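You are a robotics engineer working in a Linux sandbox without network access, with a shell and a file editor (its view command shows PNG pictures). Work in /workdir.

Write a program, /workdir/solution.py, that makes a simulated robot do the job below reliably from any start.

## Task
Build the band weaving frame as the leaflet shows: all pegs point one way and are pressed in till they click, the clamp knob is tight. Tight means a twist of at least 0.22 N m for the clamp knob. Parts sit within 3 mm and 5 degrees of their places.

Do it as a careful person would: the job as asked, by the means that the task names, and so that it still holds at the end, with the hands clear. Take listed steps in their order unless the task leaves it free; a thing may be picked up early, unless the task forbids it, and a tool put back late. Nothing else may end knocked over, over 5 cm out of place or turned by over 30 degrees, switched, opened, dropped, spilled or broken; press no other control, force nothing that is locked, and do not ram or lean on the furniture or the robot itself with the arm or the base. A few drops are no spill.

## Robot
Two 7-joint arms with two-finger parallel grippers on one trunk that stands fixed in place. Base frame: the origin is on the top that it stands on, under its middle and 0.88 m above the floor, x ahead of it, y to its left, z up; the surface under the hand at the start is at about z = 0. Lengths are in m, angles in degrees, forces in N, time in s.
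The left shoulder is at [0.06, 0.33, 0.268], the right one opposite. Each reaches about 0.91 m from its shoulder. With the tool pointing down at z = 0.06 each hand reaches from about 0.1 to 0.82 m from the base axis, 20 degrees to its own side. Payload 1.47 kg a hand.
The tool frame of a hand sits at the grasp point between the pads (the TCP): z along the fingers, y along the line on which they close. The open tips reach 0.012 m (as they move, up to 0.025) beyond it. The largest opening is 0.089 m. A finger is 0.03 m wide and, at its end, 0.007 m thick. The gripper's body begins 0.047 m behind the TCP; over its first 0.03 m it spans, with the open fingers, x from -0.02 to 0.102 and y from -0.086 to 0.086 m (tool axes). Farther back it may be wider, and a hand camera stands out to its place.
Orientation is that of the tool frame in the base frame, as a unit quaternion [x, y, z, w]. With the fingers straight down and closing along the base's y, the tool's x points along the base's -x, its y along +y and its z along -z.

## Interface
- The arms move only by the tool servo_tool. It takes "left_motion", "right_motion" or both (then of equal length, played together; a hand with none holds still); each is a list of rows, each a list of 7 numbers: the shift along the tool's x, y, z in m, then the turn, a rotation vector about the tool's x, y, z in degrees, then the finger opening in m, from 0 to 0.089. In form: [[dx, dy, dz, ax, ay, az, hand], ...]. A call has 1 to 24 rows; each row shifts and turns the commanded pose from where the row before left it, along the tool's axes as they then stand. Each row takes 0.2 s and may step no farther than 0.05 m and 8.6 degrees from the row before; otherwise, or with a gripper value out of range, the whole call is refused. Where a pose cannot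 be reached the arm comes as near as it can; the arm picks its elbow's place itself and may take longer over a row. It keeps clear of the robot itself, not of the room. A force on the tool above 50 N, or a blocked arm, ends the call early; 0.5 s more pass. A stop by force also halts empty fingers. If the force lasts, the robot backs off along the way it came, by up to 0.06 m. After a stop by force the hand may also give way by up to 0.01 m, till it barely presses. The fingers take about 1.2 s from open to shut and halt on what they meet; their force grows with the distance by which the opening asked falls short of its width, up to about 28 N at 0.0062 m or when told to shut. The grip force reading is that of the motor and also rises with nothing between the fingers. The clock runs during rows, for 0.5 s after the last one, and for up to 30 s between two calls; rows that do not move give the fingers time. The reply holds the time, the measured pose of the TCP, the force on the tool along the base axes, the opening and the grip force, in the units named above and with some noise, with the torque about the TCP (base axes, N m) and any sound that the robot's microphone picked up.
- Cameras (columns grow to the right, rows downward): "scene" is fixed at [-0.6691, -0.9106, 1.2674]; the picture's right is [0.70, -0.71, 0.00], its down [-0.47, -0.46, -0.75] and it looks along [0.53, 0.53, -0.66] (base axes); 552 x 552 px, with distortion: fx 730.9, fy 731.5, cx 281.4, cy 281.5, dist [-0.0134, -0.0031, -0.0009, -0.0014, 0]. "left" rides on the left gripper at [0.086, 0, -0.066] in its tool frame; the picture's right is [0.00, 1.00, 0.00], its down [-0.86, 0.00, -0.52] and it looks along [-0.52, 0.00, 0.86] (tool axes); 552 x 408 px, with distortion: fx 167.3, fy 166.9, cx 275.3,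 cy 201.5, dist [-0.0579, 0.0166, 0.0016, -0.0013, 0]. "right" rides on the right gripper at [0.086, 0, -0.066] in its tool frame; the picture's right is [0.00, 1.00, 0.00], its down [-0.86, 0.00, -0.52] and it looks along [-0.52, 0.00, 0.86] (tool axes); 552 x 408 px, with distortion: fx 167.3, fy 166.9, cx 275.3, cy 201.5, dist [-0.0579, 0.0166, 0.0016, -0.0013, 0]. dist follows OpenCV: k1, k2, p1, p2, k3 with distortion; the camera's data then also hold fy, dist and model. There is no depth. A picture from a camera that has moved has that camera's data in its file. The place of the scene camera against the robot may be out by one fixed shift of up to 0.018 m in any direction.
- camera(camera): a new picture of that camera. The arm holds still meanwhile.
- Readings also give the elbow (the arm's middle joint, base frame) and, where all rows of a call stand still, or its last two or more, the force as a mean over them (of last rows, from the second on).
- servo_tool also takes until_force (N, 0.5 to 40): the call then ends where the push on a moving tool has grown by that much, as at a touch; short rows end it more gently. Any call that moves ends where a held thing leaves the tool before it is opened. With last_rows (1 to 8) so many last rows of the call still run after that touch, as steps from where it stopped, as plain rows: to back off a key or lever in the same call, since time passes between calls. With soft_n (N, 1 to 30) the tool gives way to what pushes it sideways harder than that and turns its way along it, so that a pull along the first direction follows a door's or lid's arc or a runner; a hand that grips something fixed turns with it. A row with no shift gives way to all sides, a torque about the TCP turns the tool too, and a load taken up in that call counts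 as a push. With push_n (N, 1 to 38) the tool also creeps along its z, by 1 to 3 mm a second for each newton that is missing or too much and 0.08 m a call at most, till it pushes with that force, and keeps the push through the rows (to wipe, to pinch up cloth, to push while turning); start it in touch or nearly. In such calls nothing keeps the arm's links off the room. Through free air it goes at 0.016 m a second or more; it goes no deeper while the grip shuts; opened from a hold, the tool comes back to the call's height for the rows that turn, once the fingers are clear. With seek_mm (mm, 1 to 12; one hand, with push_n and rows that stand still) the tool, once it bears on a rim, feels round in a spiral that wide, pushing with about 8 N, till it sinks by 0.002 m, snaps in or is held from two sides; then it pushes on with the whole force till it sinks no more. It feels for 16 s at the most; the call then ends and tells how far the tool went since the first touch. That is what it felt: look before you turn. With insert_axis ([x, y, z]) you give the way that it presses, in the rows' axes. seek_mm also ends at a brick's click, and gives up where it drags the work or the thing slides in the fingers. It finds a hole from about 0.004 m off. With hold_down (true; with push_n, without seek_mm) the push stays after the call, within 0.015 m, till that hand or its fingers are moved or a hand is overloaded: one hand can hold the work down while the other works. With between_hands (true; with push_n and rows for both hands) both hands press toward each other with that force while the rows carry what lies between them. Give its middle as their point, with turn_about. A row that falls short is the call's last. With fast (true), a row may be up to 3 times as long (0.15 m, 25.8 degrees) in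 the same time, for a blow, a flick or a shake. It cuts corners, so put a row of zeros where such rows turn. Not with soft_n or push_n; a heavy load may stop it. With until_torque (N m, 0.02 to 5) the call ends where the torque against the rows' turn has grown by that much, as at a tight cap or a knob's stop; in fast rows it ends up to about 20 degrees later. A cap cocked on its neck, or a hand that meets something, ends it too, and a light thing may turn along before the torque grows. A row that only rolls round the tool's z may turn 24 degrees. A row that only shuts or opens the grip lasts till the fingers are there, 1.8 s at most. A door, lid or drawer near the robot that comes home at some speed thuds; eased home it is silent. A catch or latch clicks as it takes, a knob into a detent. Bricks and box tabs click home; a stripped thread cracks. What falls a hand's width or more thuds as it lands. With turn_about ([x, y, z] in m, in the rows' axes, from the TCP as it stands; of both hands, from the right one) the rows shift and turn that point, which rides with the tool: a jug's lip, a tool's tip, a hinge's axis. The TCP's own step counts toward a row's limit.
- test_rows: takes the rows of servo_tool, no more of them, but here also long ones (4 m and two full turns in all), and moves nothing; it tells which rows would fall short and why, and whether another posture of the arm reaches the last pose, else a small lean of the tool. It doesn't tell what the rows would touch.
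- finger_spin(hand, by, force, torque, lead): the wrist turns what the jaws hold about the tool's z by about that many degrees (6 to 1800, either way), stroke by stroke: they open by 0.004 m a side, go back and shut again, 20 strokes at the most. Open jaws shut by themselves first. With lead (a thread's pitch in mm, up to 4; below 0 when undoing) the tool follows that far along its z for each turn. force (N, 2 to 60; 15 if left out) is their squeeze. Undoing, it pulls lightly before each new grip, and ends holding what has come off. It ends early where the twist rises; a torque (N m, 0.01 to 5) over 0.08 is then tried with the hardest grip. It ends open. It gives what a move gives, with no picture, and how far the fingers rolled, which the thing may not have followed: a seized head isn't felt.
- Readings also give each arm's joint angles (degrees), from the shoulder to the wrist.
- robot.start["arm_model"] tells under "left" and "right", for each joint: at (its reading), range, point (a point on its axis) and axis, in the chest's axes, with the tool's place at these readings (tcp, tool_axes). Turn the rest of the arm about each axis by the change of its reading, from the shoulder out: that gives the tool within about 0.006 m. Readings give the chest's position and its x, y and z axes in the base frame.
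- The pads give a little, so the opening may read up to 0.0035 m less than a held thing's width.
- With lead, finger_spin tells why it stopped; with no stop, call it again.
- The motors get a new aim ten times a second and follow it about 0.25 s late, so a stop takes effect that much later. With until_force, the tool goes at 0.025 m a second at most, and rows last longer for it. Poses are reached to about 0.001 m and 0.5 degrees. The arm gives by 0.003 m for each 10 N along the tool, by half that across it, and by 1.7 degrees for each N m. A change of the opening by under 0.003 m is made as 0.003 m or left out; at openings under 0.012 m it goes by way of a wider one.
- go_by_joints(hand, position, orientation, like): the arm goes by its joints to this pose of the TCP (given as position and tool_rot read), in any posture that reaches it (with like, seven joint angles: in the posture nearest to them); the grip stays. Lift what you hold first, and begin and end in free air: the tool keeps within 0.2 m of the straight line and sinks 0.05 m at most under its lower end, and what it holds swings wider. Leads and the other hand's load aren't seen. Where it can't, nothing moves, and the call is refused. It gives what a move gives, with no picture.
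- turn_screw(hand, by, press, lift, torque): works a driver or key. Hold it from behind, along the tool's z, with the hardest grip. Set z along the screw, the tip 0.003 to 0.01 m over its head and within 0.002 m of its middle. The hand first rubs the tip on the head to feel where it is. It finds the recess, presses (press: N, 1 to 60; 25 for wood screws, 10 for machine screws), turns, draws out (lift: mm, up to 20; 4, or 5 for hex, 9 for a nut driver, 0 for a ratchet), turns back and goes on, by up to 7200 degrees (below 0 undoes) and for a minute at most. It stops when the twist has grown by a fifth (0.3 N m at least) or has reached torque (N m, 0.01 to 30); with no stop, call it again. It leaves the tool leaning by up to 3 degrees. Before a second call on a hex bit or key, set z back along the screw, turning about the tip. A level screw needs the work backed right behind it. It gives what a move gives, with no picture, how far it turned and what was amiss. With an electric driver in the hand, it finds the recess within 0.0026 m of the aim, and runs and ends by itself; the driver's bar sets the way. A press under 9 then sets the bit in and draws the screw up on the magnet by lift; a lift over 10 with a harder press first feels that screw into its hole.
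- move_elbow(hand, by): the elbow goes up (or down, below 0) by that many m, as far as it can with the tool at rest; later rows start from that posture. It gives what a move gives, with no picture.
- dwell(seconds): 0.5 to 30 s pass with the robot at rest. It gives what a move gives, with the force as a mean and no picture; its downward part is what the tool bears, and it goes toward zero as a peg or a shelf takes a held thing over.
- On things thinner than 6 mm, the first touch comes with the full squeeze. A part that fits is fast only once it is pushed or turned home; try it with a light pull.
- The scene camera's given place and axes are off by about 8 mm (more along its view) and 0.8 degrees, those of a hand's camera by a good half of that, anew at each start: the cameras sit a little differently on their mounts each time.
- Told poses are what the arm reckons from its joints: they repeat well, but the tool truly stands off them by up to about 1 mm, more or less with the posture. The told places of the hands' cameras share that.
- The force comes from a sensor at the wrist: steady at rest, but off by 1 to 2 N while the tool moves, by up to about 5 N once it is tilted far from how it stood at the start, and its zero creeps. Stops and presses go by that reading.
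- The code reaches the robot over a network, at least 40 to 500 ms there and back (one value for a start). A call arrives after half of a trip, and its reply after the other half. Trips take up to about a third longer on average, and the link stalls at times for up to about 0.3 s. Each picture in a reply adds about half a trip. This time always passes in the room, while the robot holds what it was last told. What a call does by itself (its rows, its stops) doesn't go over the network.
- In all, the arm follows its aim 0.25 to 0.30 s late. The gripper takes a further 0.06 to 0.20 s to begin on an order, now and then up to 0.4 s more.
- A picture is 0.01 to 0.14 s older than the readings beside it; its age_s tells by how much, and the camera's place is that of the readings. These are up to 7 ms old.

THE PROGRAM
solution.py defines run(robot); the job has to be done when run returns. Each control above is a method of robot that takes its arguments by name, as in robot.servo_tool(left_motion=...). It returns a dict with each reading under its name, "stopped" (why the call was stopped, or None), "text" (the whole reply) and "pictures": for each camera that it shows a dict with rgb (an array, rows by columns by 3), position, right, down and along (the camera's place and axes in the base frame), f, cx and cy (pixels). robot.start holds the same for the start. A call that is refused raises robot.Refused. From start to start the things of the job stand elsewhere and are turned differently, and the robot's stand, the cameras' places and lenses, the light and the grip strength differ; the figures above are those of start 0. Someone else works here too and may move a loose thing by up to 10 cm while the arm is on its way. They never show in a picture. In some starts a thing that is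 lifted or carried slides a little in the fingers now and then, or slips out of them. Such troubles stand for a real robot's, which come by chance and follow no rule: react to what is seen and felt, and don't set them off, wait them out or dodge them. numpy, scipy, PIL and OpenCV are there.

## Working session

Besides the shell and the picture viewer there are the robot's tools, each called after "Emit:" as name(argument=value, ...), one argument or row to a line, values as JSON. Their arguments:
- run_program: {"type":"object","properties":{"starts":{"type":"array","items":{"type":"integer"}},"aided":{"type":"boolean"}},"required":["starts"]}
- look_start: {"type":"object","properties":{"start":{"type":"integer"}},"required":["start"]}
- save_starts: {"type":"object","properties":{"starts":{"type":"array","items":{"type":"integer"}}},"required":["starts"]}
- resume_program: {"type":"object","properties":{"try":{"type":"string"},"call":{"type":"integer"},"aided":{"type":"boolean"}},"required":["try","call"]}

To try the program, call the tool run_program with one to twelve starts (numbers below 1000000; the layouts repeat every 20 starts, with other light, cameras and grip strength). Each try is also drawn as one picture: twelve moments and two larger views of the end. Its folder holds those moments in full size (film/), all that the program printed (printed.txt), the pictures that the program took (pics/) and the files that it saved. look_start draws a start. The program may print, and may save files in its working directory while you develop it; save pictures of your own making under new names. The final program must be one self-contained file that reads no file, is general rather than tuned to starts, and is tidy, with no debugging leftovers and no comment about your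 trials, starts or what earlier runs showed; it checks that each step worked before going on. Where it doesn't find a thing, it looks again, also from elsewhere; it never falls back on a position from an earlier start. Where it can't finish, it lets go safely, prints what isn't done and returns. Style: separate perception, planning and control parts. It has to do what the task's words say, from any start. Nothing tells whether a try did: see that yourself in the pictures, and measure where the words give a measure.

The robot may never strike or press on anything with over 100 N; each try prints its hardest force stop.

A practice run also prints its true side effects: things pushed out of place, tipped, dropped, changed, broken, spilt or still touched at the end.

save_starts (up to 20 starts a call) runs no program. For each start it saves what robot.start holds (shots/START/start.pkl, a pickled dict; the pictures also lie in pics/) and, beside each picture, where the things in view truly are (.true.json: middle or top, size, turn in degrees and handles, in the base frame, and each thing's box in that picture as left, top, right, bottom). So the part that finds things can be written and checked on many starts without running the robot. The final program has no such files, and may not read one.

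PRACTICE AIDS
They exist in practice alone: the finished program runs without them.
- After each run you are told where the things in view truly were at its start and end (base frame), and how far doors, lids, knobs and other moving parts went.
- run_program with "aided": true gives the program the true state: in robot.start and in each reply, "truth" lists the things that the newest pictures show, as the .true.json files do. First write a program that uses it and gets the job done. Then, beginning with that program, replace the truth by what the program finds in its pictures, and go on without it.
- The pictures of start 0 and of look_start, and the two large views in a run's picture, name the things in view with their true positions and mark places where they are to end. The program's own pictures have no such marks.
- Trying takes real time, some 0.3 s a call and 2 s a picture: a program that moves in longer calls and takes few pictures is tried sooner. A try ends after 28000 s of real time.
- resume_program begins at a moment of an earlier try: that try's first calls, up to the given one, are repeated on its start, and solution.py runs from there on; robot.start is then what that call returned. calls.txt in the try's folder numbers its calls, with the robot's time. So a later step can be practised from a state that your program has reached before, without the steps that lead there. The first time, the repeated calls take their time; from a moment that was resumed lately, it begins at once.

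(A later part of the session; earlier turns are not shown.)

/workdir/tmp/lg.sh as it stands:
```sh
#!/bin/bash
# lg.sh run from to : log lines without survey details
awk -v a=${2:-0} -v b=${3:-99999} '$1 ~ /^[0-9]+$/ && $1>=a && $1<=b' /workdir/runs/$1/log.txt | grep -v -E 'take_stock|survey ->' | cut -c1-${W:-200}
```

```bash
cd /workdir && for s in 40 41 49 51 53 54 55 57 58 59; do echo "== $s"; grep -E "TROUBLE|MOVED|STOP|REFUSED|DEVERR" runs/035_start$s/log.txt | cut -c1-170 | head -24; done
```

```text
== 40
 280    530 TROUBLE the hand meets something on its way to the dark peg
 408    760 MOVED warp peg [-1.  0.  0.] to [ 304. -140.   87.] yaw 94.0 96.0 tilt 90
 415    769 MOVED warp peg [ 0. -1.  0.] to [ 304. -141.   87.] yaw 96.0 94.0 tilt 91
 422    778 MOVED warp peg [0. 1. 0.] to [ 304. -140.   87.] yaw 94.0 96.0 tilt 90
 425    782 MOVED short frame post [2. 0. 1.] to [ 263. -144.  120.] yaw 95.0 95.0 tilt 91
 488    897 MOVED dark heddle peg [-2.  0.  1.] to [ 304. -141.  137.] yaw 94.0 95.0 tilt 90
 488    897 MOVED short frame post [-2. -1. -1.] to [ 261. -145.  119.] yaw 95.0 96.0 tilt 90
 489    898 MOVED dark heddle peg [ 2.  0. -1.] to [ 306. -141.  136.] yaw 95.0 94.0 tilt 91
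 490    900 MOVED short frame post [2. 1. 0.] to [ 263. -144.  119.] yaw 96.0 95.0 tilt 91
 539    991 MOVED tall frame post [2. 1. 0.] to [251. -10. 137.] yaw 95.0 95.0 tilt 91
 618   1122 MOVED tall frame post [2. 1. 0.] to [253.  -9. 137.] yaw 95.0 95.0 tilt 91
 618   1122 MOVED warp peg [ 2.  0. -1.] to [ 306. -140.   86.] yaw 96.0 94.0 tilt 92
 713   1296 MOVED clamp knob [-1.  3.  0.] to [209. 103.  18.] yaw -90.0 -90.0 tilt 0
 713   1296 MOVED tension block [-1.  3.  0.] to [318. 113.  27.] yaw -74.0 -74.0 tilt 10
 713   1296 MOVED brass washer [-1.  3.  0.] to [209. 173.  19.] yaw -90.0 -90.0 tilt 0
 713   1296 MOVED weaving frame board [-1.  3.  0.] to [279. 208.  13.] yaw -90.0 -90.0 tilt 0
 816   1484 TROUBLE the clamp knob is not where it was
 932   1657 MOVED brass washer [  0.   0. -11.] to [ 270. -249.   87.] yaw -79.0 -76.0 tilt 0
1001   1778 MOVED clamp knob [-2.  0. -1.] to [ 269. -248.  104.] yaw 34.0 -87.0 tilt 0
1014   1815 MOVED clamp knob [ 0.  0. -3.] to [ 269. -248.  101.] yaw -87.0 -88.0 tilt 0
1032   1864 MOVED clamp knob [ 0.  0. -3.] to [ 269. -248.   98.] yaw -88.0 32.0 tilt 0
1036   1872 STOP servo_tool stopped in row 3 (left hand): the torque grew by the amount asked; the commanded pose is now the measured one
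1042   1880 STOP servo_tool stopped in row 4 (left hand): the torque grew by the amount asked; the commanded pose is now the measured one
== 41
 307    584 MOVED short frame post [ 2. -1.  0.] to [275. -47. 119.] yaw 100.0 100.0 tilt 91
 319    601 MOVED dark heddle peg [1. 2. 0.] to [317. -39. 137.] yaw 100.0 100.0 tilt 91
 526    982 MOVED warp peg [ 2.  1. -1.] to [293.  95.  83.] yaw 101.0 100.0 tilt 91
 604   1122 MOVED tall frame post [2. 1. 0.] to [252.  88. 137.] yaw 100.0 100.0 tilt 91
 667   1240 MOVED warp peg [-1. -2.  0.] to [295.  94. 175.] yaw 101.0 100.0 tilt 91
 674   1249 MOVED warp peg [-1.  2.  0.] to [294.  96. 175.] yaw 100.0 101.0 tilt 91
 676   1252 MOVED warp peg [ 2. -1.  0.] to [296.  95. 175.] yaw 101.0 100.0 tilt 92
 677   1253 MOVED dark heddle peg [ 2.  1. -1.] to [319. -38. 136.] yaw 100.0 100.0 tilt 92
 758   1409 MOVED brass washer [ 0.  0. -9.] to [ 292. -150.   87.] yaw -119.0 -116.0 tilt 0
 826   1548 MOVED clamp knob [ 0.  0. -3.] to [ 292. -150.  102.] yaw -140.0 -21.0 tilt 0
 843   1596 MOVED clamp knob [ 0.  0. -3.] to [ 292. -150.   99.] yaw -21.0 99.0 tilt 0
 851   1617 STOP servo_tool stopped in row 3 (left hand): the torque grew by the amount asked; the commanded pose is now the measured one
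 856   1625 STOP servo_tool stopped in row 5 (left hand): the torque grew by the amount asked; the commanded pose is now the measured one
== 49
  95    181 TROUBLE the leaflet is not where it was
 389    680 MOVED short frame post [ 2. -1.  0.] to [ 279. -141.  119.] yaw 90.0 90.0 tilt 91
 468    816 MOVED warp peg [ 2. -1. -1.] to [ 323. -141.   86.] yaw 90.0 90.0 tilt 92
 478    828 MOVED short frame post [2. 0. 1.] to [ 281. -141.  120.] yaw 90.0 90.0 tilt 92
 478    828 MOVED weaving frame base [ 2. -1.  0.] to [ 321. -121.   53.] yaw 90.0 90.0 tilt 0
 488    840 MOVED dark heddle peg [2. 1. 1.] to [ 325. -140.  137.] yaw 90.0 90.0 tilt 92
 488    840 MOVED tall frame post [2. 0. 1.] to [280.  -6. 138.] yaw 89.0 90.0 tilt 91
 490    843 MOVED tall frame post [-2.  0. -1.] to [278.  -6. 137.] yaw 90.0 90.0 tilt 90
 561    962 MOVED tall frame post [ 2. -1.  0.] to [280.  -7. 137.] yaw 90.0 90.0 tilt 91
 566    969 MOVED tall frame post [-2.  2.  0.] to [278.  -5. 137.] yaw 90.0 90.0 tilt 90
 585   1005 MOVED brass washer [ 0.  2. -1.] to [210. 172.  18.] yaw -90.0 -90.0 tilt 0
 590   1016 MOVED warp peg [  5.   9. -24.] to [382.  88. 120.] yaw -150.0 153.0 tilt 80
 626   1070 MOVED tall frame post [2. 1. 0.] to [280.  -4. 137.] yaw 90.0 90.0 tilt 91
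 675   1159 MOVED warp peg [ 0. -2.  1.] to [323.  -6. 130.] yaw 90.0 90.0 tilt 91
 751   1272 MOVED weaving frame board [-1.  4.  0.] to [279. 209.  13.] yaw -90.0 -90.0 tilt 0
 751   1272 MOVED tension block [-1.  3.  0.] to [322. 113.  31.] yaw -90.0 -90.0 tilt 0
 751   1272 MOVED brass washer [-1.  2.  1.] to [209. 174.  19.] yaw -90.0 -90.0 tilt 0
 751   1272 MOVED clamp knob [-1.  4.  0.] to [209. 104.  18.] yaw -90.0 -90.0 tilt 0
 751   1272 MOVED warp peg [0. 3. 0.] to [221. 324.  24.] yaw -90.0 -91.0 tilt 90
 777   1319 MOVED tall frame post [ 1. -2.  0.] to [281.  -6. 137.] yaw 90.0 90.0 tilt 91
 792   1338 MOVED warp peg [0. 2. 1.] to [ 325. -140.  186.] yaw 89.0 90.0 tilt 92
 808   1357 MOVED tall frame post [2. 1. 0.] to [283.  -5. 137.] yaw 90.0 90.0 tilt 91
 808   1357 MOVED warp peg [3. 1. 0.] to [328.  -5. 175.] yaw 90.0 89.0 tilt 92
 808   1357 MOVED warp peg [ 3.  1. -1.] to [326.  -5. 129.] yaw 90.0 89.0 tilt 92
== 51
  37     57   MOVED weaving frame base [-59.   0.   0.] to [ 245. -131.   53.] yaw -74.0 -73.0 tilt 0
  38     57   MOVED weaving frame base [-3.  0.  0.] to [ 242. -131.   53.] yaw -73.0 -73.0 tilt 0
  39     58   MOVED weaving frame base [-7.  0.  0.] to [ 235. -131.   53.] yaw -73.0 -74.0 tilt 0
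 189    323 STOP servo_tool stopped in row 6 (right hand): the held thing left the tool; the commanded pose is now the measured one
 189    323 TROUBLE the short post slipped out of the right hand
 379    648 MOVED short frame post [-2.  0.  1.] to [ 271. -166.  120.] yaw 100.0 100.0 tilt 89
 382    651 MOVED short frame post [ 3.  0. -1.] to [ 274. -166.  119.] yaw 100.0 100.0 tilt 91
 523    914 MOVED dark heddle peg [ 2.  0. -1.] to [ 318. -158.  136.] yaw 100.0 100.0 tilt 91
 563    987 MOVED warp peg [ 23. -11.  -5.] to [358. 166.  99.] yaw -89.0 -144.0 tilt 83
 592   1034 MOVED tall frame post [2. 1. 0.] to [251. -32. 137.] yaw 101.0 100.0 tilt 91
 600   1044 MOVED tall frame post [-3. -1.  0.] to [248. -33. 137.] yaw 100.0 100.0 tilt 89
 602   1047 MOVED tall frame post [2. 1. 0.] to [250. -32. 137.] yaw 100.0 100.0 tilt 90
 632   1104 MOVED warp peg [-11. -23.  -3.] to [357.  85. 133.] yaw -42.0 160.0 tilt 83
 658   1146 MOVED tall frame post [ 2. -1.  0.] to [252. -33. 137.] yaw 100.0 100.0 tilt 91
 772   1353 MOVED weaving frame board [1. 2. 0.] to [276. 200.  13.] yaw -89.0 -89.0 tilt 0
 776   1363 STOP go_by_joints stopped (left hand): the held thing left the tool; the commanded pose is now the measured one
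 776   1363 TROUBLE the warp peg slipped out of the left hand
 777   1365   MOVED warp peg [-1.  0.  0.] to [263. 287.  16.] yaw -159.0 21.0 tilt 90
 872   1526 MOVED warp peg [2. 2. 0.] to [ 320. -157.  186.] yaw 100.0 99.0 tilt 92
 872   1526 MOVED short frame post [2. 1. 1.] to [ 276. -165.  120.] yaw 100.0 100.0 tilt 91
 875   1531 MOVED warp peg [-1. -1.  0.] to [297. -25. 221.] yaw 162.0 154.0 tilt 92
 898   1573 MOVED tension block [-1.  2.  0.] to [319. 106.  31.] yaw -89.0 -89.0 tilt 0
 941   1658 MOVED brass washer [-1.  3.  0.] to [205. 165.  19.] yaw -89.0 -89.0 tilt 0
 976   1706 MOVED brass washer [  0.   1. -10.] to [ 291. -269.   87.] yaw -114.0 -108.0 tilt 0
== 53
 113    216 TROUBLE the base is not where it was
 342    649 MOVED warp peg [-1.  0.  1.] to [314.  62.  87.] yaw 99.0 101.0 tilt 91
 345    653 MOVED warp peg [ 1.  0. -1.] to [315.  62.  86.] yaw 101.0 99.0 tilt 92
 519    970 MOVED warp peg [18.  7. 22.] to [358. 334. 117.] yaw 155.0 -149.0 tilt 90
 557   1035 MOVED tall frame post [2. 1. 0.] to [251. 188. 137.] yaw 100.0 100.0 tilt 91
 656   1201 MOVED short frame post [2. 1. 1.] to [274.  55. 120.] yaw 100.0 100.0 tilt 91
 693   1275 MOVED warp peg [-20. -10. -14.] to [323. 314. 188.] yaw -149.0 156.0 tilt 100
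 723   1324 MOVED warp peg [2. 1. 0.] to [294. 196.  83.] yaw 100.0 100.0 tilt 92
 723   1324 MOVED warp peg [2. 1. 0.] to [295. 196. 129.] yaw 100.0 99.0 tilt 92
 724   1326 MOVED tall frame post [2. 1. 0.] to [253. 189. 137.] yaw 100.0 99.0 tilt 91
 732   1337 MOVED dark heddle peg [2. 1. 0.] to [318.  63. 136.] yaw 99.0 99.0 tilt 92
 732   1337 MOVED warp peg [ 2.  1. -1.] to [319.  63. 186.] yaw 99.0 99.0 tilt 92
 988   1724 MOVED brass washer [  0.   0. -11.] to [290. -48.  87.] yaw -163.0 -163.0 tilt 0
1065   1863 MOVED warp peg [-2. -1.  0.] to [317.  62. 186.] yaw 99.0 99.0 tilt 92
1069   1877 MOVED clamp knob [ 0. -1. -2.] to [290. -50. 103.] yaw -140.0 -140.0 tilt 0
1070   1879 MOVED dark heddle peg [-1. -2.  0.] to [317.  61. 136.] yaw 99.0 99.0 tilt 92
1077   1902 MOVED clamp knob [-1.  0. -2.] to [289. -50. 101.] yaw -140.0 100.0 tilt 0
1082   1917 MOVED brass washer [-1. -2.  0.] to [289. -50.  87.] yaw -163.0 -162.0 tilt 0
1093   1954 MOVED clamp knob [-1.  0. -3.] to [288. -50.  98.] yaw 100.0 -141.0 tilt 0
1097   1964 STOP servo_tool stopped in row 3 (left hand): the torque grew by the amount asked; the commanded pose is now the measured one
1102   1972 STOP servo_tool stopped in row 2 (left hand): the torque grew by the amount asked; the commanded pose is now the measured one
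== 54
  28     46   MOVED weaving frame base [-52.  -8.   0.] to [232.  55.  53.] yaw -85.0 -83.0 tilt 0
  29     46   MOVED weaving frame base [-3.  0.  0.] to [229.  55.  53.] yaw -83.0 -83.0 tilt 0
  30     49   MOVED weaving frame base [-23.  -3.   0.] to [206.  52.  53.] yaw -83.0 -85.0 tilt 0
 516    894 TROUBLE the warp peg is not where it was
 600   1028 MOVED tall frame post [2. 1. 0.] to [260. 197. 137.] yaw 90.0 90.0 tilt 91
 610   1040 MOVED short frame post [2. 1. 0.] to [260.  62. 119.] yaw 90.0 90.0 tilt 91
 612   1043 MOVED warp peg [2. 1. 0.] to [304. 197.  84.] yaw 90.0 90.0 tilt 91
 676   1152 MOVED tall frame post [2. 1. 0.] to [262. 198. 137.] yaw 90.0 90.0 tilt 91
 682   1160 MOVED dark heddle peg [ 2.  0. -1.] to [305.  61. 136.] yaw 90.0 90.0 tilt 92
 682   1160 MOVED warp peg [2. 1. 0.] to [306.  61. 186.] yaw 90.0 89.0 tilt 92
 714   1224 MOVED warp peg [-16.  -6. -14.] to [326. 312. 190.] yaw -149.0 150.0 tilt 99
 756   1283 MOVED warp peg [-2.  0.  1.] to [304. 196. 176.] yaw 89.0 88.0 tilt 91
 757   1284 MOVED warp peg [ 2.  0. -1.] to [306. 196. 175.] yaw 88.0 89.0 tilt 91
 759   1287 MOVED warp peg [2. 0. 1.] to [305.  61.  86.] yaw 90.0 89.0 tilt 92
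 803   1378 REFUSED go_by_joints it found no way there; nothing moved
 881   1495 MOVED brass washer [  1.  -1. -10.] to [259. -44.  87.] yaw -150.0 -150.0 tilt 0
 958   1626 MOVED clamp knob [-1.  0. -2.] to [257. -43. 103.] yaw -151.0 -151.0 tilt 0
 962   1638 MOVED brass washer [-2.  1.  0.] to [257. -43.  87.] yaw -150.0 -150.0 tilt 0
 970   1660 MOVED clamp knob [ 0.  0. -3.] to [257. -43. 100.] yaw -151.0 -152.0 tilt 0
 971   1662 MOVED warp peg [-2.  1.  0.] to [303.  62.  86.] yaw 89.0 89.0 tilt 92
 986   1702 STOP servo_tool stopped in row 3 (left hand): the torque grew by the amount asked; the commanded pose is now the measured one
 991   1709 STOP servo_tool stopped in row 3 (left hand): the torque grew by the amount asked; the commanded pose is now the measured one
== 55
 325    543 MOVED short frame post [2. 1. 0.] to [273.  57. 119.] yaw 95.0 95.0 tilt 91
 330    549 MOVED short frame post [-2. -1.  0.] to [271.  56. 119.] yaw 95.0 94.0 tilt 90
 331    550 MOVED warp peg [-1. -1.  2.] to [314.  59.  87.] yaw 94.0 94.0 tilt 91
 335    555 MOVED short frame post [3. 0. 0.] to [274.  56. 119.] yaw 94.0 95.0 tilt 91
 335    555 MOVED warp peg [ 2.  1. -1.] to [316.  60.  86.] yaw 94.0 95.0 tilt 92
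 427    709 MOVED brass washer [ 0.  2. -1.] to [210. 372.  18.] yaw -90.0 -90.0 tilt 0
 459    759 MOVED tall frame post [3. 0. 0.] to [263. 190. 137.] yaw 95.0 95.0 tilt 91
 464    765 MOVED tall frame post [-4.  0.  0.] to [259. 190. 137.] yaw 95.0 95.0 tilt 89
 465    766 MOVED tall frame post [3. 0. 0.] to [262. 190. 137.] yaw 95.0 95.0 tilt 91
 470    772 MOVED tall frame post [-3.  0.  0.] to [259. 190. 137.] yaw 95.0 95.0 tilt 89
 472    775 MOVED tall frame post [2. 1. 0.] to [261. 191. 137.] yaw 95.0 94.0 tilt 90
 476    780 MOVED tall frame post [ 2. -1.  0.] to [263. 190. 137.] yaw 94.0 95.0 tilt 91
 502    825 MOVED clamp knob [0. 3. 0.] to [210. 303.  18.] yaw -90.0 -90.0 tilt 0
 502    825 MOVED weaving frame board [0. 4. 0.] to [280. 409.  13.] yaw -90.0 -90.0 tilt 0
 502    825 MOVED tension block [0. 4. 0.] to [323. 314.  31.] yaw -90.0 -90.0 tilt 0
 502    825 MOVED warp peg [0. 3. 0.] to [221. 432.  24.] yaw -90.0 -90.0 tilt 90
 502    825 MOVED warp peg [0. 3. 0.] to [341. 432.  24.] yaw -90.0 -90.0 tilt 90
 502    825 MOVED warp peg [0. 4. 0.] to [341. 387.  24.] yaw -90.0 -90.0 tilt 90
 505    832 MOVED warp peg [22.  1.  6.] to [366. 327. 118.] yaw 153.0 -149.0 tilt 91
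 540    885 MOVED weaving frame base [2. 1. 0.] to [313.  80.  53.] yaw 95.0 95.0 tilt 0
 557    904 MOVED dark heddle peg [ 2.  1. -1.] to [319.  60. 136.] yaw 95.0 95.0 tilt 91
 574    924 MOVED tall frame post [2. 1. 0.] to [265. 191. 137.] yaw 95.0 95.0 tilt 91
 581    932 MOVED warp peg [ 2.  1. -1.] to [307. 195.  83.] yaw 95.0 95.0 tilt 91
 627   1000 MOVED tall frame post [-2.  1.  0.] to [263. 192. 137.] yaw 95.0 94.0 tilt 90
== 57
 425    812 TROUBLE the tension block is not where it was
 546   1039 MOVED tall frame post [2. 1. 0.] to [226.  17. 137.] yaw 115.0 115.0 tilt 91
 615   1177 MOVED short frame post [2. 1. 0.] to [ 283. -105.  119.] yaw 115.0 115.0 tilt 91
 699   1327 MOVED warp peg [2. 1. 0.] to [265.  36.  83.] yaw 115.0 114.0 tilt 92
 699   1327 MOVED tall frame post [1. 2. 0.] to [227.  19. 137.] yaw 115.0 115.0 tilt 91
 699   1327 MOVED weaving frame base [1. 2. 0.] to [311. -69.  53.] yaw 115.0 115.0 tilt 0
 775   1479 MOVED dark heddle peg [ 2.  1. -1.] to [323. -86. 136.] yaw 115.0 115.0 tilt 92
 775   1479 MOVED warp peg [2. 2. 0.] to [324. -85. 186.] yaw 115.0 114.0 tilt 92
 775   1479 MOVED warp peg [ 1.  2. -1.] to [322. -86.  86.] yaw 115.0 114.0 tilt 92
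 777   1482 MOVED warp peg [ 2.  1. -1.] to [267.  37. 129.] yaw 115.0 114.0 tilt 92
 866   1652 MOVED brass washer [-1.  0. -9.] to [ 325. -200.   87.] yaw -102.0 -106.0 tilt 0
 941   1803 MOVED clamp knob [ 0.  0. -3.] to [ 325. -200.  102.] yaw -126.0 -6.0 tilt 0
 957   1856 MOVED clamp knob [ 0.  0. -3.] to [ 325. -200.   99.] yaw -6.0 114.0 tilt 0
 965   1879 STOP servo_tool stopped in row 3 (left hand): the torque grew by the amount asked; the commanded pose is now the measured one
 970   1886 STOP servo_tool stopped in row 3 (left hand): the torque grew by the amount asked; the commanded pose is now the measured one
== 58
 236    484 MOVED short frame post [-2. -1.  0.] to [267.  70. 119.] yaw 90.0 90.0 tilt 89
 241    492 MOVED short frame post [2. 1. 0.] to [269.  71. 119.] yaw 90.0 90.0 tilt 91
 443    882 MOVED tall frame post [2. 1. 0.] to [270. 206. 137.] yaw 90.0 90.0 tilt 91
 462    910 MOVED short frame post [ 2. -1.  0.] to [271.  70. 119.] yaw 90.0 90.0 tilt 91
 463    912 MOVED weaving frame base [2. 1. 0.] to [312.  91.  53.] yaw 90.0 90.0 tilt 0
 463    912 MOVED dark heddle peg [ 1.  0. -2.] to [315.  70. 136.] yaw 90.0 90.0 tilt 91
 464    914 MOVED tall frame post [ 2. -1.  0.] to [272. 205. 137.] yaw 90.0 90.0 tilt 91
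 466    918 MOVED tall frame post [-2.  1.  0.] to [270. 206. 137.] yaw 90.0 90.0 tilt 90
 521   1025 MOVED tall frame post [2. 1. 0.] to [272. 207. 137.] yaw 90.0 90.0 tilt 91
 523   1028 MOVED warp peg [2. 1. 0.] to [314.  71.  86.] yaw 90.0 90.0 tilt 92
 588   1153 MOVED warp peg [-1. -2.  1.] to [315. 205. 131.] yaw 90.0 89.0 tilt 90
 591   1158 MOVED tall frame post [ 2. -1.  1.] to [274. 206. 138.] yaw 90.0 89.0 tilt 91
 591   1158 MOVED warp peg [ 2.  1. -1.] to [317. 206. 130.] yaw 89.0 90.0 tilt 91
 592   1159 MOVED warp peg [3. 0. 0.] to [318.  70. 186.] yaw 90.0 89.0 tilt 92
 594   1162 MOVED warp peg [-2.  1.  0.] to [316.  71. 186.] yaw 89.0 89.0 tilt 92
 596   1166 MOVED warp peg [ 2.  0. -1.] to [316. 206.  83.] yaw 90.0 89.0 tilt 91
 665   1297 MOVED warp peg [-2.  0.  1.] to [316. 206. 176.] yaw 90.0 89.0 tilt 91
 666   1299 MOVED tall frame post [-2.  1. -1.] to [272. 207. 137.] yaw 89.0 89.0 tilt 90
 670   1305 MOVED tall frame post [ 2. -1.  0.] to [274. 206. 137.] yaw 89.0 89.0 tilt 91
 670   1305 MOVED warp peg [ 2.  0. -1.] to [318. 206. 175.] yaw 89.0 89.0 tilt 92
 671   1307 MOVED short frame post [2. 1. 1.] to [273.  71. 120.] yaw 90.0 89.0 tilt 92
 671   1307 MOVED warp peg [2. 0. 1.] to [320. 206. 176.] yaw 89.0 89.0 tilt 92
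 671   1307 MOVED dark heddle peg [2. 1. 1.] to [317.  71. 137.] yaw 90.0 90.0 tilt 92
 676   1316 MOVED warp peg [-2.  0. -1.] to [318. 206. 175.] yaw 89.0 89.0 tilt 92
== 59
  92    176 TROUBLE the leaflet is not where it was
 214    412 TROUBLE no hand can bring the tall post to its place
 270    524 TROUBLE no hand can bring the tall post to its place
 319    626 TROUBLE no hand can bring the tall post to its place
 368    729 TROUBLE no hand can bring the tall post to its place
 476    951 TROUBLE the dark peg is not where it was
 693   1349 TROUBLE the tray is not where it was
 865   1657 MOVED tall frame post [2. 1. 0.] to [252.  87. 137.] yaw 100.0 100.0 tilt 91
 869   1662 MOVED tall frame post [-2. -1.  0.] to [250.  86. 137.] yaw 100.0 100.0 tilt 90
 937   1782 MOVED tall frame post [2. 1. 0.] to [252.  87. 137.] yaw 100.0 100.0 tilt 91
1006   1901 MOVED short frame post [2. 1. 0.] to [275. -46. 119.] yaw 100.0 100.0 tilt 91
1068   2019 MOVED warp peg [-1.  2.  0.] to [296.  95. 175.] yaw 99.0 100.0 tilt 92
1073   2026 MOVED warp peg [2. 1. 0.] to [296.  95. 129.] yaw 100.0 99.0 tilt 92
1074   2027 MOVED dark heddle peg [ 2.  1. -1.] to [319. -39. 136.] yaw 99.0 100.0 tilt 92
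1074   2027 MOVED warp peg [2. 0. 1.] to [318. -39.  86.] yaw 100.0 100.0 tilt 92
1074   2027 MOVED warp peg [2. 1. 0.] to [320. -38. 186.] yaw 100.0 99.0 tilt 92
1075   2028 MOVED warp peg [ 2. -1.  0.] to [298.  94. 175.] yaw 100.0 99.0 tilt 92
1078   2034 MOVED warp peg [-2.  1. -1.] to [297.  95. 221.] yaw 100.0 100.0 tilt 91
1099   2071 MOVED tension block [1. 2. 0.] to [315. 221.  31.] yaw -89.0 -89.0 tilt 0
1166   2186 MOVED brass washer [ 0. -1. -8.] to [ 291. -150.   87.] yaw -119.0 -117.0 tilt 0
1235   2317 MOVED clamp knob [ 1.  0. -3.] to [ 292. -150.  102.] yaw -142.0 -22.0 tilt 0
1244   2343 MOVED clamp knob [-1.  0. -2.] to [ 291. -150.  100.] yaw -22.0 -143.0 tilt 0
1263   2389 STOP servo_tool stopped in row 3 (left hand): the torque grew by the amount asked; the commanded pose is now the measured one
1268   2397 STOP servo_tool stopped in row 5 (left hand): the torque grew by the amount asked; the commanded pose is now the measured one
```

```bash
cd /workdir && cat src/55_handling.py
```

```text
@dataclass(eq=False)
class Grip:
    """The tool's pose in a part's frame, the width held and the opening to come with; for a
    grounded grip the finger tips have to be on what the part lies on."""
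    pose: np.ndarray
    width: float
    opening: float
    cost: float = 0.0
    grounded: bool = False


def pinch(point, heading, lean, width, below, ahead=0.0):
    """The tool's pose with the finger tips' lowest corner so far below a point, and their
    middle so far from it toward the heading."""
    tip = apply(shift(point) @ turn('z', heading), (ahead, 0, 0.015 * abs(np.sin(np.radians(lean))) - below))
    return shift(tip) @ aim(heading, lean) @ shift(0, 0, -finger_reach(width))


def post_grips(shape):
    length = shape.high[2]
    for rest, (width, half) in zip(shape.rests, ((.036, .01), (.02, .018)) * 2):
        holds = [(length - 0.04, -90, lean, 0) for lean in (-45, -55, -62)]
        holds += [(0.65 * length, heading, lean, 0.1) for heading, lean in ((-90, -25), (-90, -36), (90, 20), (90, 29))]
        holds += [(length / 2, heading, lean, 0.3) for heading in (-90, 90) for lean in (0, -25, 25)]
        for station, heading, lean, cost in holds:
            pose = inverse(rest) @ pinch((0, station, 0), heading, lean, width, half - 0.002)
            yield Grip(pose, width, width + 0.016, cost)


def peg_grips():
    for lean in (0, 6):
        yield Grip(pinch((0, -0.051, 0), -90, lean, .016, .013), .016, .032, 0.5)
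    for heading, lean in product((-90, 90), (0, -12, 12, -25, 25, -35, 35)):
        yield Grip(pinch((0, -0.005, 0), heading, lean, .016, .014), .016, .032, 0.2 + abs(lean) / 200)
    for station, heading, lean in ((-.03, -90, 0), (-.03, -90, 6), (0, 90, 0), (0, -90, -20), (0, 90, 20)):
        yield Grip(pinch((0, station, 0), heading, lean, .016, .0068), .016, .032, 0.5)


def block_grips():
    for (below, cost), heading, lean in product(((.02, 0), (.013, 0.4)), (-90, 90), (0, -15, 15, -28, 28)):
        yield Grip(pinch((0, 0, BLOCK_HEIGHT), heading, lean, .036, below), .036, .05, cost + abs(lean) / 100)
    beside, upside_down = ((0, -.018, .005), .038, .014), ((0, -.004, .012), .036, .009)
    for rest, (point, width, below) in zip(BLOCK.rests[1:4], (beside, upside_down, beside)):
        yield Grip(inverse(rest) @ pinch(apply(rest, point), -90, 28, width, below), width, width + 0.014)


def disc_grips(shape, height, width, holds):
    """Each hold gives the rest, lean, depth and offset of the finger tips, and the cost."""
    for rest, lean, below, ahead, cost in holds:
        rest = shape.rests[rest]
        pose = inverse(rest) @ pinch(apply(rest, (0, 0, height)), 0, lean, width, below, ahead)
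        yield Grip(pose, width, width + 0.016, cost, grounded=below < 0.002)


def upright_holds(below):
    return [(0, lean, below, -0.014 * np.sin(np.radians(lean)), abs(lean) / 150) for lean in (0, 15, 25, 33, -25)]


GRIPS = {
    BASE: [Grip(pinch((0, RAIL_Y, RAIL_TOP), heading, lean, .038, .022), .038, .064, abs(lean) / 100)
           for heading in (0, 180) for lean in (0, -15, 15)],
    BLOCK: list(block_grips()),
    WASHER: list(disc_grips(WASHER, .0015, .0255, upright_holds(.0092) + [
        (0, 0, .0009, 0, 0.5), (0, 15, .0012, -.01, 1.5), (0, -15, .0012, .01, 1.5), (0, 30, .0125, .0015, 1.0)])),
    KNOB: list(disc_grips(KNOB, .0135, .034, upright_holds(.0115) + [
        (0, 30, .0115, -.002, 0.4), (1, 30, .0055, -.002, 0.4)])),
    **dict.fromkeys(PEGS, list(peg_grips())),
    **{shape: list(post_grips(shape)) for shape in POSTS.values()}}


def same_turns(shape):
    """The turns that leave a part as it is, each with a cost for using it."""
    if shape in DISCS:
        sides = [np.eye(4)] + [shift(0, 0, WASHER_HEIGHT) @ turn('x', 180)] * (shape is WASHER)
        return [(side @ turn('z', yaw), 0) for side in sides for yaw in range(0, 360, 30)]
    if shape in PEGS:
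        return [(turn('y', roll), abs(roll) / 60) for roll in (0, -12, 12, -24, 24)]
    return [(np.eye(4), 0)]


@dataclass(eq=False)
class Seat:
    """Where a part is to go: a pose on an anchor, or in the room.

    The part comes from the way given, in the anchor's axes. It meets the seat's rim at the
    entry's distance, and the hand slides it in till it is short of the seat by so much.
    """
    offset: np.ndarray
    anchor: Thing = None
    entry: float = 0.015
    short: float = 0.0
    way: tuple = (0, 0, 1)
    cost: float = 0.0

    @property
    def pose(self):
        return self.offset if self.anchor is None else self.anchor.pose @ self.offset

    @property
    def outward(self):
        return np.array(self.way, float) if self.anchor is None else self.anchor.pose[:3, :3] @ self.way

    @property
    def across(self):
        return np.linalg.svd(self.outward[None])[2][1:]

    @property
    def needs_backing(self):
        return self.way[2] == 0

    @property
    def back(self):
        """The post's face behind a peg's seat, as a pose whose y points away from it."""
        return self.anchor.pose @ shift(0, POST_FACE, self.offset[2, 3])


def outlook(target, heading, lean, distance):
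    """The pose of a hand whose camera looks at a target from that distance."""
    return shift(target) @ aim(heading, lean) @ shift(-CAMERA_PLACE - distance * CAMERA_SIGHT)


class Planner:
    """Chooses arms, grips and places, with the arm that does not work at its rest."""

    def __init__(self, room):
        self.room = room
        self.rests = {limb: replace_posture(limb, REST, WIDEST).balls() for limb in room.limbs.values()}
        self.backing_costs = {}

    def reachable(self, limb, courses, touched=(), without=()):
        return workable(self.room, limb, courses, touched, without, self.rests[self.room.other(limb)])

    def picks(self, limb, thing, grips):
        """Ways to take a thing where it lies."""
        courses, room = [], self.room
        neighbours = [other for other in room.standing() if other is not thing and other.shape is not TRAY]
        for grip, (twin, cost) in product(grips, same_turns(thing.shape)):
            tool = thing.pose @ twin @ grip.pose
            if tool[2, 2] < -0.42 and abs(tool[2, 1]) < 0.43 and room.hand_gap(
                    tool[None], grip.width, touched=[thing])[0] >= 0:
                poses = [shift(0, 0, rise) @ tool for rise in (0.08, 0.03, 0.015, 0)]
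                fingers = finger_balls(grip.opening)
                spare = room.gap(spread(np.array(poses), fingers), fingers[:, 3], neighbours, floor=False).min()
                cost += grip.cost + 2 * max(0, 1 - spare / 0.006)
                courses.append(Course(poses, grip.opening, cost, None, thing, grip, twin))
        return self.reachable(limb, courses, touched=[thing])

    def placings(self, limb, thing, grips, seat):
        """Ways to bring a thing to a seat."""
        courses = []
        for grip, (twin, cost) in product(grips, same_turns(thing.shape)):
            tool = seat.pose @ twin @ grip.pose
            if tool[2, 2] < -0.3:
                lead = seat.entry + 0.018
                poses = [shift(seat.outward * out) @ tool for out in (lead, (lead + seat.short) / 2, seat.short)]
                load = load_balls(thing.shape, grip.pose) - (0, 0, 0, 0.002)
                courses.append(Course(poses, grip.opening, seat.cost + cost, load, thing, grip, twin, seat))
        return self.reachable(limb, courses, [seat.anchor], [thing])

    def pushes(self, limb, face, touched, partner):
        """Ways to set shut finger tips on an upright face, given as a pose whose y points away from it."""
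        courses, tips = [], finger_balls(0.0)
        for heading, lean, roll in product(range(0, 181, 30), (30, 45, 60, 75), range(0, 360, 90)):
            hand = aim(heading, lean) @ turn('z', roll)
            centres = apply(hand, tips[:, :3])
            depth = centres[:, 1] - tips[:, 3]
            if tips[depth < depth.min() + 0.004, 2].min() < finger_reach(0.0) - 0.022:
                continue
            touch = centres[depth < depth.min() + 0.0015].mean(0)
            tool = face @ shift(-touch[0], -depth.min(), -touch[2]) @ hand
            poses = [shift(face[:3, 1] * out) @ tool for out in (0.035, 0.003)]
            courses.append(Course(poses, 0.0, abs(heading - 90) / 120 + (75 - lean) / 120))
        return workable(self.room, limb, courses, touched, partner=partner)

    def backings(self, course):
        """Ways for the other hand to bear the post against a course that presses a peg in."""
        return self.pushes(self.room.other(course.limb), course.seat.back, [course.seat.anchor], course.swept())

    def backing_cost(self, course):
        """What a course costs more for the other hand's part in it."""
        if course.seat.needs_backing and course not in self.backing_costs:
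            self.backing_costs[course] = min([np.inf] + [max(0, way.cost - 1.3) for way in self.backings(course)])
        return self.backing_costs.get(course, 0.0)

    def ends(self, thing, seat):
        return {limb: self.placings(limb, thing, GRIPS[thing.shape], seat) for limb in self.room.limbs.values()}

    def best_pick(self, things, ends):
        """The pick that leads most cheaply to one of the placings, and that cost."""
        pairs = [(pick.cost + placing.cost, pick, placing) for thing in things for limb, placings in ends.items()
                 for pick in self.picks(limb, thing, dict.fromkeys(placing.grip for placing in placings))
                 for placing in placings if placing.grip is pick.grip]
        best, least = None, np.inf
        for cost, pick, placing in sorted(pairs, key=lambda pair: pair[0]):
            if cost < least and cost + self.backing_cost(placing) < least:
                best, least = pick, cost + self.backing_cost(placing)
        return best, least

    def moving_cost(self, thing, seat):
        return self.best_pick([thing], self.ends(thing, seat))[1]

    def free_places(self, thing):
        """Where a thing can be laid down: in an empty cradle, or on the bare table."""
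        shape, room = thing.shape, self.room
        others = [other for other in room.standing() if not other.rides_on(thing)]
        places = [Seat(shift(cradle), tray, 0.012) for tray in room.of_shape(TRAY) for cradle in CRADLES
                  if shape in PEGS and not overlaps(Thing(shape, tray.pose @ shift(cradle)), others)]
        by_rest = []
        for rest in shape.chosen_rests:
            spots = grid(np.arange(0.18, 0.41, 0.03), np.arange(-0.5, 0.5, 0.03), shape.yaws(rest, 30))
            poses = np.array([shape.lying(rest, *spot) for spot in spots])
            gaps = room.gap(spread(poses, shape.balls), shape.balls[:, 3], others, floor=False)
            costs = 0.5 + 30 * (0.04 - gaps) + 2 * np.hypot(spots[:, 0] - 0.32, (spots[:, 1] - thing.middle[1]) / 2)
            by_rest.append([Seat(poses[k], cost=costs[k]) for k in np.argsort(costs)[:400] if gaps[k] > 0.016])
        return places + [place for group in zip_longest(*by_rest) for place in group if place]

    def stopovers(self, thing, ends):
        """Free places for a thing from which a pick leads to one of the placings."""
        for place in self.free_places(thing) if any(ends.values()) else []:
            with thing.supposed_at(place.pose):
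                onward = self.best_pick([thing], ends)[1]
            if onward < np.inf:
                yield replace(place, cost=place.cost + onward)

    def places_for(self, thing, planned, seat):
        """Where to take a held thing, in the order of liking."""
        yield from dict.fromkeys((planned, seat))
        if thing.shape is BASE:
            yield from self.work_places(thing)
        else:
            yield from islice(self.stopovers(thing, self.ends(thing, seat)), 30)
        yield from self.free_places(thing)[:60]

    def first_pick(self, things, seat):
        """The pick to begin with and where to take the thing: to the seat if that goes well,
        else to a stopover."""
        ends = self.ends(things[0], seat)
        best, least = self.best_pick(things, ends)
        place = seat
        if least > 3.0 + seat.cost and things[0].shape is not BASE:
            for thing in things:
                for stopover in islice(self.stopovers(thing, ends), 10 if best else 120):
                    pick, cost = self.best_pick([thing], self.ends(thing, stopover))
                    if cost < least:
                        best, least, place = pick, cost, stopover
                    if least < 4.0 and place is not seat:
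                        return best, place
        if best is None:
            raise Trouble(f'no hand can bring the {things[0].shape.name} to its place')
        return best, place

    def onward(self, thing, grip, places):
        """The way to the first of the places that a thing can reach in this grip."""
        for place in places:
            for course in self.placings(thing.carrier, thing, [grip], place):
                if self.backing_cost(course) < np.inf:
                    return course
        raise Trouble(f'there is no place for the {thing.shape.name} in this grip')

    def strokes(self, knob):
        """A course down onto the knob and round with it, as far as there is room."""
        grip = GRIPS[KNOB][0]
        for sweep in (240, 180, 120, 60):
            courses = []
            for yaw in range(0, 360, 15):
                tool = knob.pose @ turn('z', yaw) @ grip.pose
                poses = [shift(0, 0, 0.05) @ tool] + [tool @ turn('z', roll) for roll in range(0, sweep + 1, 15)]
                gap = self.room.hand_gap(np.array(poses), grip.opening, touched=self.room.things).min()
                courses.append(Course(poses, grip.opening, 100 * max(0, 0.012 - gap), None, knob, grip))
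            found = [course for limb in self.room.limbs.values() for course in self.reachable(limb, courses, [knob])]
            if found and (min(course.cost for course in found) < 1.2 or sweep == 60):
                return min(found, key=lambda course: course.cost), sweep
        raise Trouble('no hand has room to turn the knob')

    def outlooks(self, limb, target, aims):
        """Ways to look at a target, from (heading, lean, distance) in the order of liking."""
        found = self.reachable(limb, [Course([outlook(target, *way)], WIDEST, 0.1 * k) for k, way in enumerate(aims)])
        return [replace(course, cost=course.cost + 8 * gap_between(*course.poses)) for course in found]

    def side_views(self, course):
        """Ways for the other hand to look along the closing line of a course's fingers at its seat."""
        seat, shape, worker = course.seat, course.thing.shape, course.swept()
        lead = shift(seat.outward * (seat.entry + 0.012)) @ seat.pose
        tip, tail = apply(lead, [(0, PEG_END, 0), (0, -PEG_END, 0)] if shape in PEGS else [(0, 0, 0), shape.middle])
        marks, closing = np.array([tip, tail, tip - seat.outward * 0.011]), course.poses[-1][:3, 1]
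        hands, courses = [aim(*way) for way in product(range(0, 360, 30), (0, 25, 50))], []
        for side, rise, distance in product(range(0, 360, 18), (20, 35, 50, 65), (0.16, 0.22, 0.29)):
            toward = (turn('z', heading_of(closing) + side) @ turn('y', -rise))[:3, 0]
            eye = tip + distance * toward
            enter, leave = ball_passage(marks[:, None] - worker[:, :3], (eye - marks)[:, None], worker[:, 3])
            hidden = (np.maximum(enter, 0) < np.minimum(leave, 1)).any(1)
            for thing in self.room.standing():
                if thing.rides_on(seat.anchor.carrier or seat.anchor):
                    back = inverse(thing.pose)
                    hidden |= thing.shape.hides(apply(back, marks), apply(back, eye), 0.0)
            cost = hidden @ (2, 0.5, 0.5) + 3 * (1 - abs(toward @ closing)) + 6 * distance
            for hand in hands:
                x, y, z = -toward @ hand[:3, :3]
                if -0.6 * z < x < 0.12 * z and abs(y) < 0.55:
                    courses.append(Course([shift(eye) @ hand @ shift(-CAMERA_PLACE)], WIDEST, cost + abs(y) / 2))
        courses.sort(key=lambda way: way.cost)
        found = []
        for first in range(0, len(courses), 200):
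            if not found or found[0].cost > courses[first].cost + 0.3:
                found += workable(self.room, self.room.other(course.limb), courses[first:first + 200],
                                  partner=worker + (0, 0, 0, 0.01))
                found = sorted((way for way in found if gap_between(*way.poses) < 0.01), key=lambda way: way.cost)
        return found

    def work_places(self, base):
        """Free places for the base at which both arms work well: the pegs' heads toward the far
        side, the posts toward the robot."""
        others = [other for other in self.room.standing() if not other.rides_on(base)]
        spots = grid(np.arange(0.27, 0.335, 0.01), np.arange(-0.2, 0.15, 0.01), np.arange(85, 116, 5))
        poses = np.array([flat(x, y, 0, yaw) for x, y, yaw in spots])
        sole = np.vstack([grid(spaced(-.16, .16, .008), (-.065, .065), (.004, .022, .04)),
                          grid((-.16, .16), spaced(-.065, .065, .008), (.004, .022, .04)),
                          grid(spaced(-.14, .14, .02), spaced(-.05, .05, .02), [.012])])
        gaps = self.room.gap(spread(poses, sole), 0.0, others, floor=False)
        costs = (np.abs(spots - (0.31, 0.08, 100)) / (0.05, 0.12, 25)).sum(1) + 120 * np.maximum(0, 0.022 - gaps)
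        return [Seat(poses[k], cost=costs[k]) for k in np.argsort(costs) if gaps[k] > 0.008][:60:3]

    def work_place(self, base):
        """The best of these for bringing the base there and the posts into it; None if that is where it stands."""
        short, tall = (self.room.of_shape(shape)[0] for shape in POSTS.values())
        seats = [Seat(seat, base, MORTISE_DEPTH) for seat in POST_SEAT.values()]
        best, least = None, np.inf
        for place in self.work_places(base):
            if place.cost + 1.2 > least:
                break
            there = gap_between(place.pose, base.pose) < 0.012 and angle_between(place.pose, base.pose) < 5
            cost = place.cost - 0.3 if there else self.moving_cost(base, place)
            with base.supposed_at(base.pose if there else place.pose):
                cost += min(3.5, self.moving_cost(short, seats[0]))
                with short.supposed_at(seats[0].pose):
                    cost += min(3.5, self.moving_cost(tall, seats[1]))
            if cost < least:
                best, least = None if there else place, cost
        return best
```

```bash
cd /workdir/tmp && W=200 ./lg.sh 035_start59 0 430 | grep -v "step ->" | grep -vE "take_stock|warp peg err|dark peg err|washer err|knob err|leaflet@" | cut -c1-190 | head -90
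```

```text
   1      2 feel -> left left[0.4 0.2 0.4] F[-0.1 -0.2  0. ] [0.0s]
   1      2 survey 
  84    134 === STEP setting the base before the robot
  84    134 first_pick -> g3 left c0.00 at[318 -38  63] z[0.0, -0.0, -1.0] q[ 55  12   0 133   0  35 134]  [0.7s]
  92    176 recheck base err[ 1.5 -0.1 -0.4] yaw -101.7/-102.0 tilt 0 ev123/124,0.92
  92    176 TROUBLE the leaflet is not where it was
  92    176 survey 
 150    266 === STEP setting the base before the robot
 150    266 first_pick -> g3 right c0.00 at[318 -37  63] z[0.0, 0.0, -1.0] q[ 48   3   0 145   0  32 -29]  [0.5s]
 154    300 recheck base err[ 0.9  1.1 -1.1] yaw -101.7/-102.0 tilt 0 ev92/104,0.90
 156    303 recheck base err[ 1.1  0.4 -1. ] yaw -101.7/-102.0 tilt 0 ev78/90,0.84
 158    308 feel -> right left[-0.3 -0.2 -0.8] F[0.5 0.4 0. ] [0.0s]
 161    315 onward -> right c0.83 at[269 -28  65] z[-0.0, -0.0, -1.0] q[ 55  -1   1 150   0  32 135] [0.0s]
 166    323    views ['51/52'] side mount 
 166    323 sight -> base err[-0.8  1.2 -0.3] yaw 99.9/100.0 tilt 1 ev51/52,0.87 slid[-0.9  1.5 -0.1] [-0.8 -0.2 -0.1] [0.8s]
 167    325 slide_in 
 169    329   feel -> right left[-0.7 -1.5 -1.8] F[ 1.7  0.1 -2.8] [0.0s]
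 169    329 slide_in -> out -0.2 F[ 1.7  0.1 -2.8] [0.0s]
 171    334 feel -> right left[-0.1  0.2  1.2] F[ 0.5  0.6 -0.3] [0.0s]
 172    334 === STEP the short post
 172    334 first_pick -> g4 left c0.11 at[ 266 -270   32] z[-0.59, 0.0, -0.81] q[  60   64    1   54   30   83 -129]  [1.2s]
 188    363 recheck short post err[1.4 0.4 1.2] yaw -90.0/-90.0 tilt 0 ev72/72,0.97
 190    366 recheck short post err[1.5 0.3 1. ] yaw -90.1/-90.0 tilt 0 ev70/70,0.97
 192    371 feel -> left left[-0.3  0.1 -0. ] F[-0.4  0.3  0.3] [0.0s]
 195    378 onward -> left c0.02 at[293 -44 161] z[-0.8, -0.14, -0.59] q[ 39  26  -1 103  37  93  35] [0.0s]
 199    386 side_views -> 27 right c2.26 at[ 194 -134  223] z[-0.38, 0.66, -0.64] q[ 11 -46  -2 165  45  85  56] [2.0s]
 205    396    views ['57/58', '46/49'] side mount [-0.3  0.4 -0.7]
 205    396 sight -> short post err[ 0.3 -0.5  1.6] yaw 100.5/101.0 tilt 90 ev46/49,0.78 slid[-1.  -0.9  0.6] [-0.5  0.1  0.1] | base err[0.1 0.1 0.2] yaw 100.1/100.0 tilt 0 ev88/103,0.82 [0
 206    398 slide_in 
 211    408   feel -> left left[-0.6 -0.1 -2.9] F[-0.7  0.4  0.3] [0.0s]
 211    408 slide_in -> out 0.9 F[-0.7  0.4  0.3] [0.0s]
 213    412 feel -> left left[ 0.4 -0.4 -0.1] F[-0.5  0.7  0.2] [0.0s]
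 214    412 in_place -> True short post err[ 0.2 -0.3  0.6] yaw 100.1/100.0 tilt 90 ev62/62,0.66 [0.2s]
 214    412 === STEP the tall post
 214    412 TROUBLE no hand can bring the tall post to its place
 214    412 survey 
 270    524 === STEP the tall post
 270    524 TROUBLE no hand can bring the tall post to its place
 270    524 survey 
 319    626 === STEP the tall post
 319    626 TROUBLE no hand can bring the tall post to its place
 319    626 survey 
 368    729 === STEP the tall post
 368    729 TROUBLE no hand can bring the tall post to its place
 368    729 survey 
 423    846 === STEP the tall post
 423    846 first_pick -> g5 right c0.18 at[ 364 -337   30] z[-0.34, -0.03, -0.94] q[ -1   7   0 145  -3  48  -3]  [1.1s]
```

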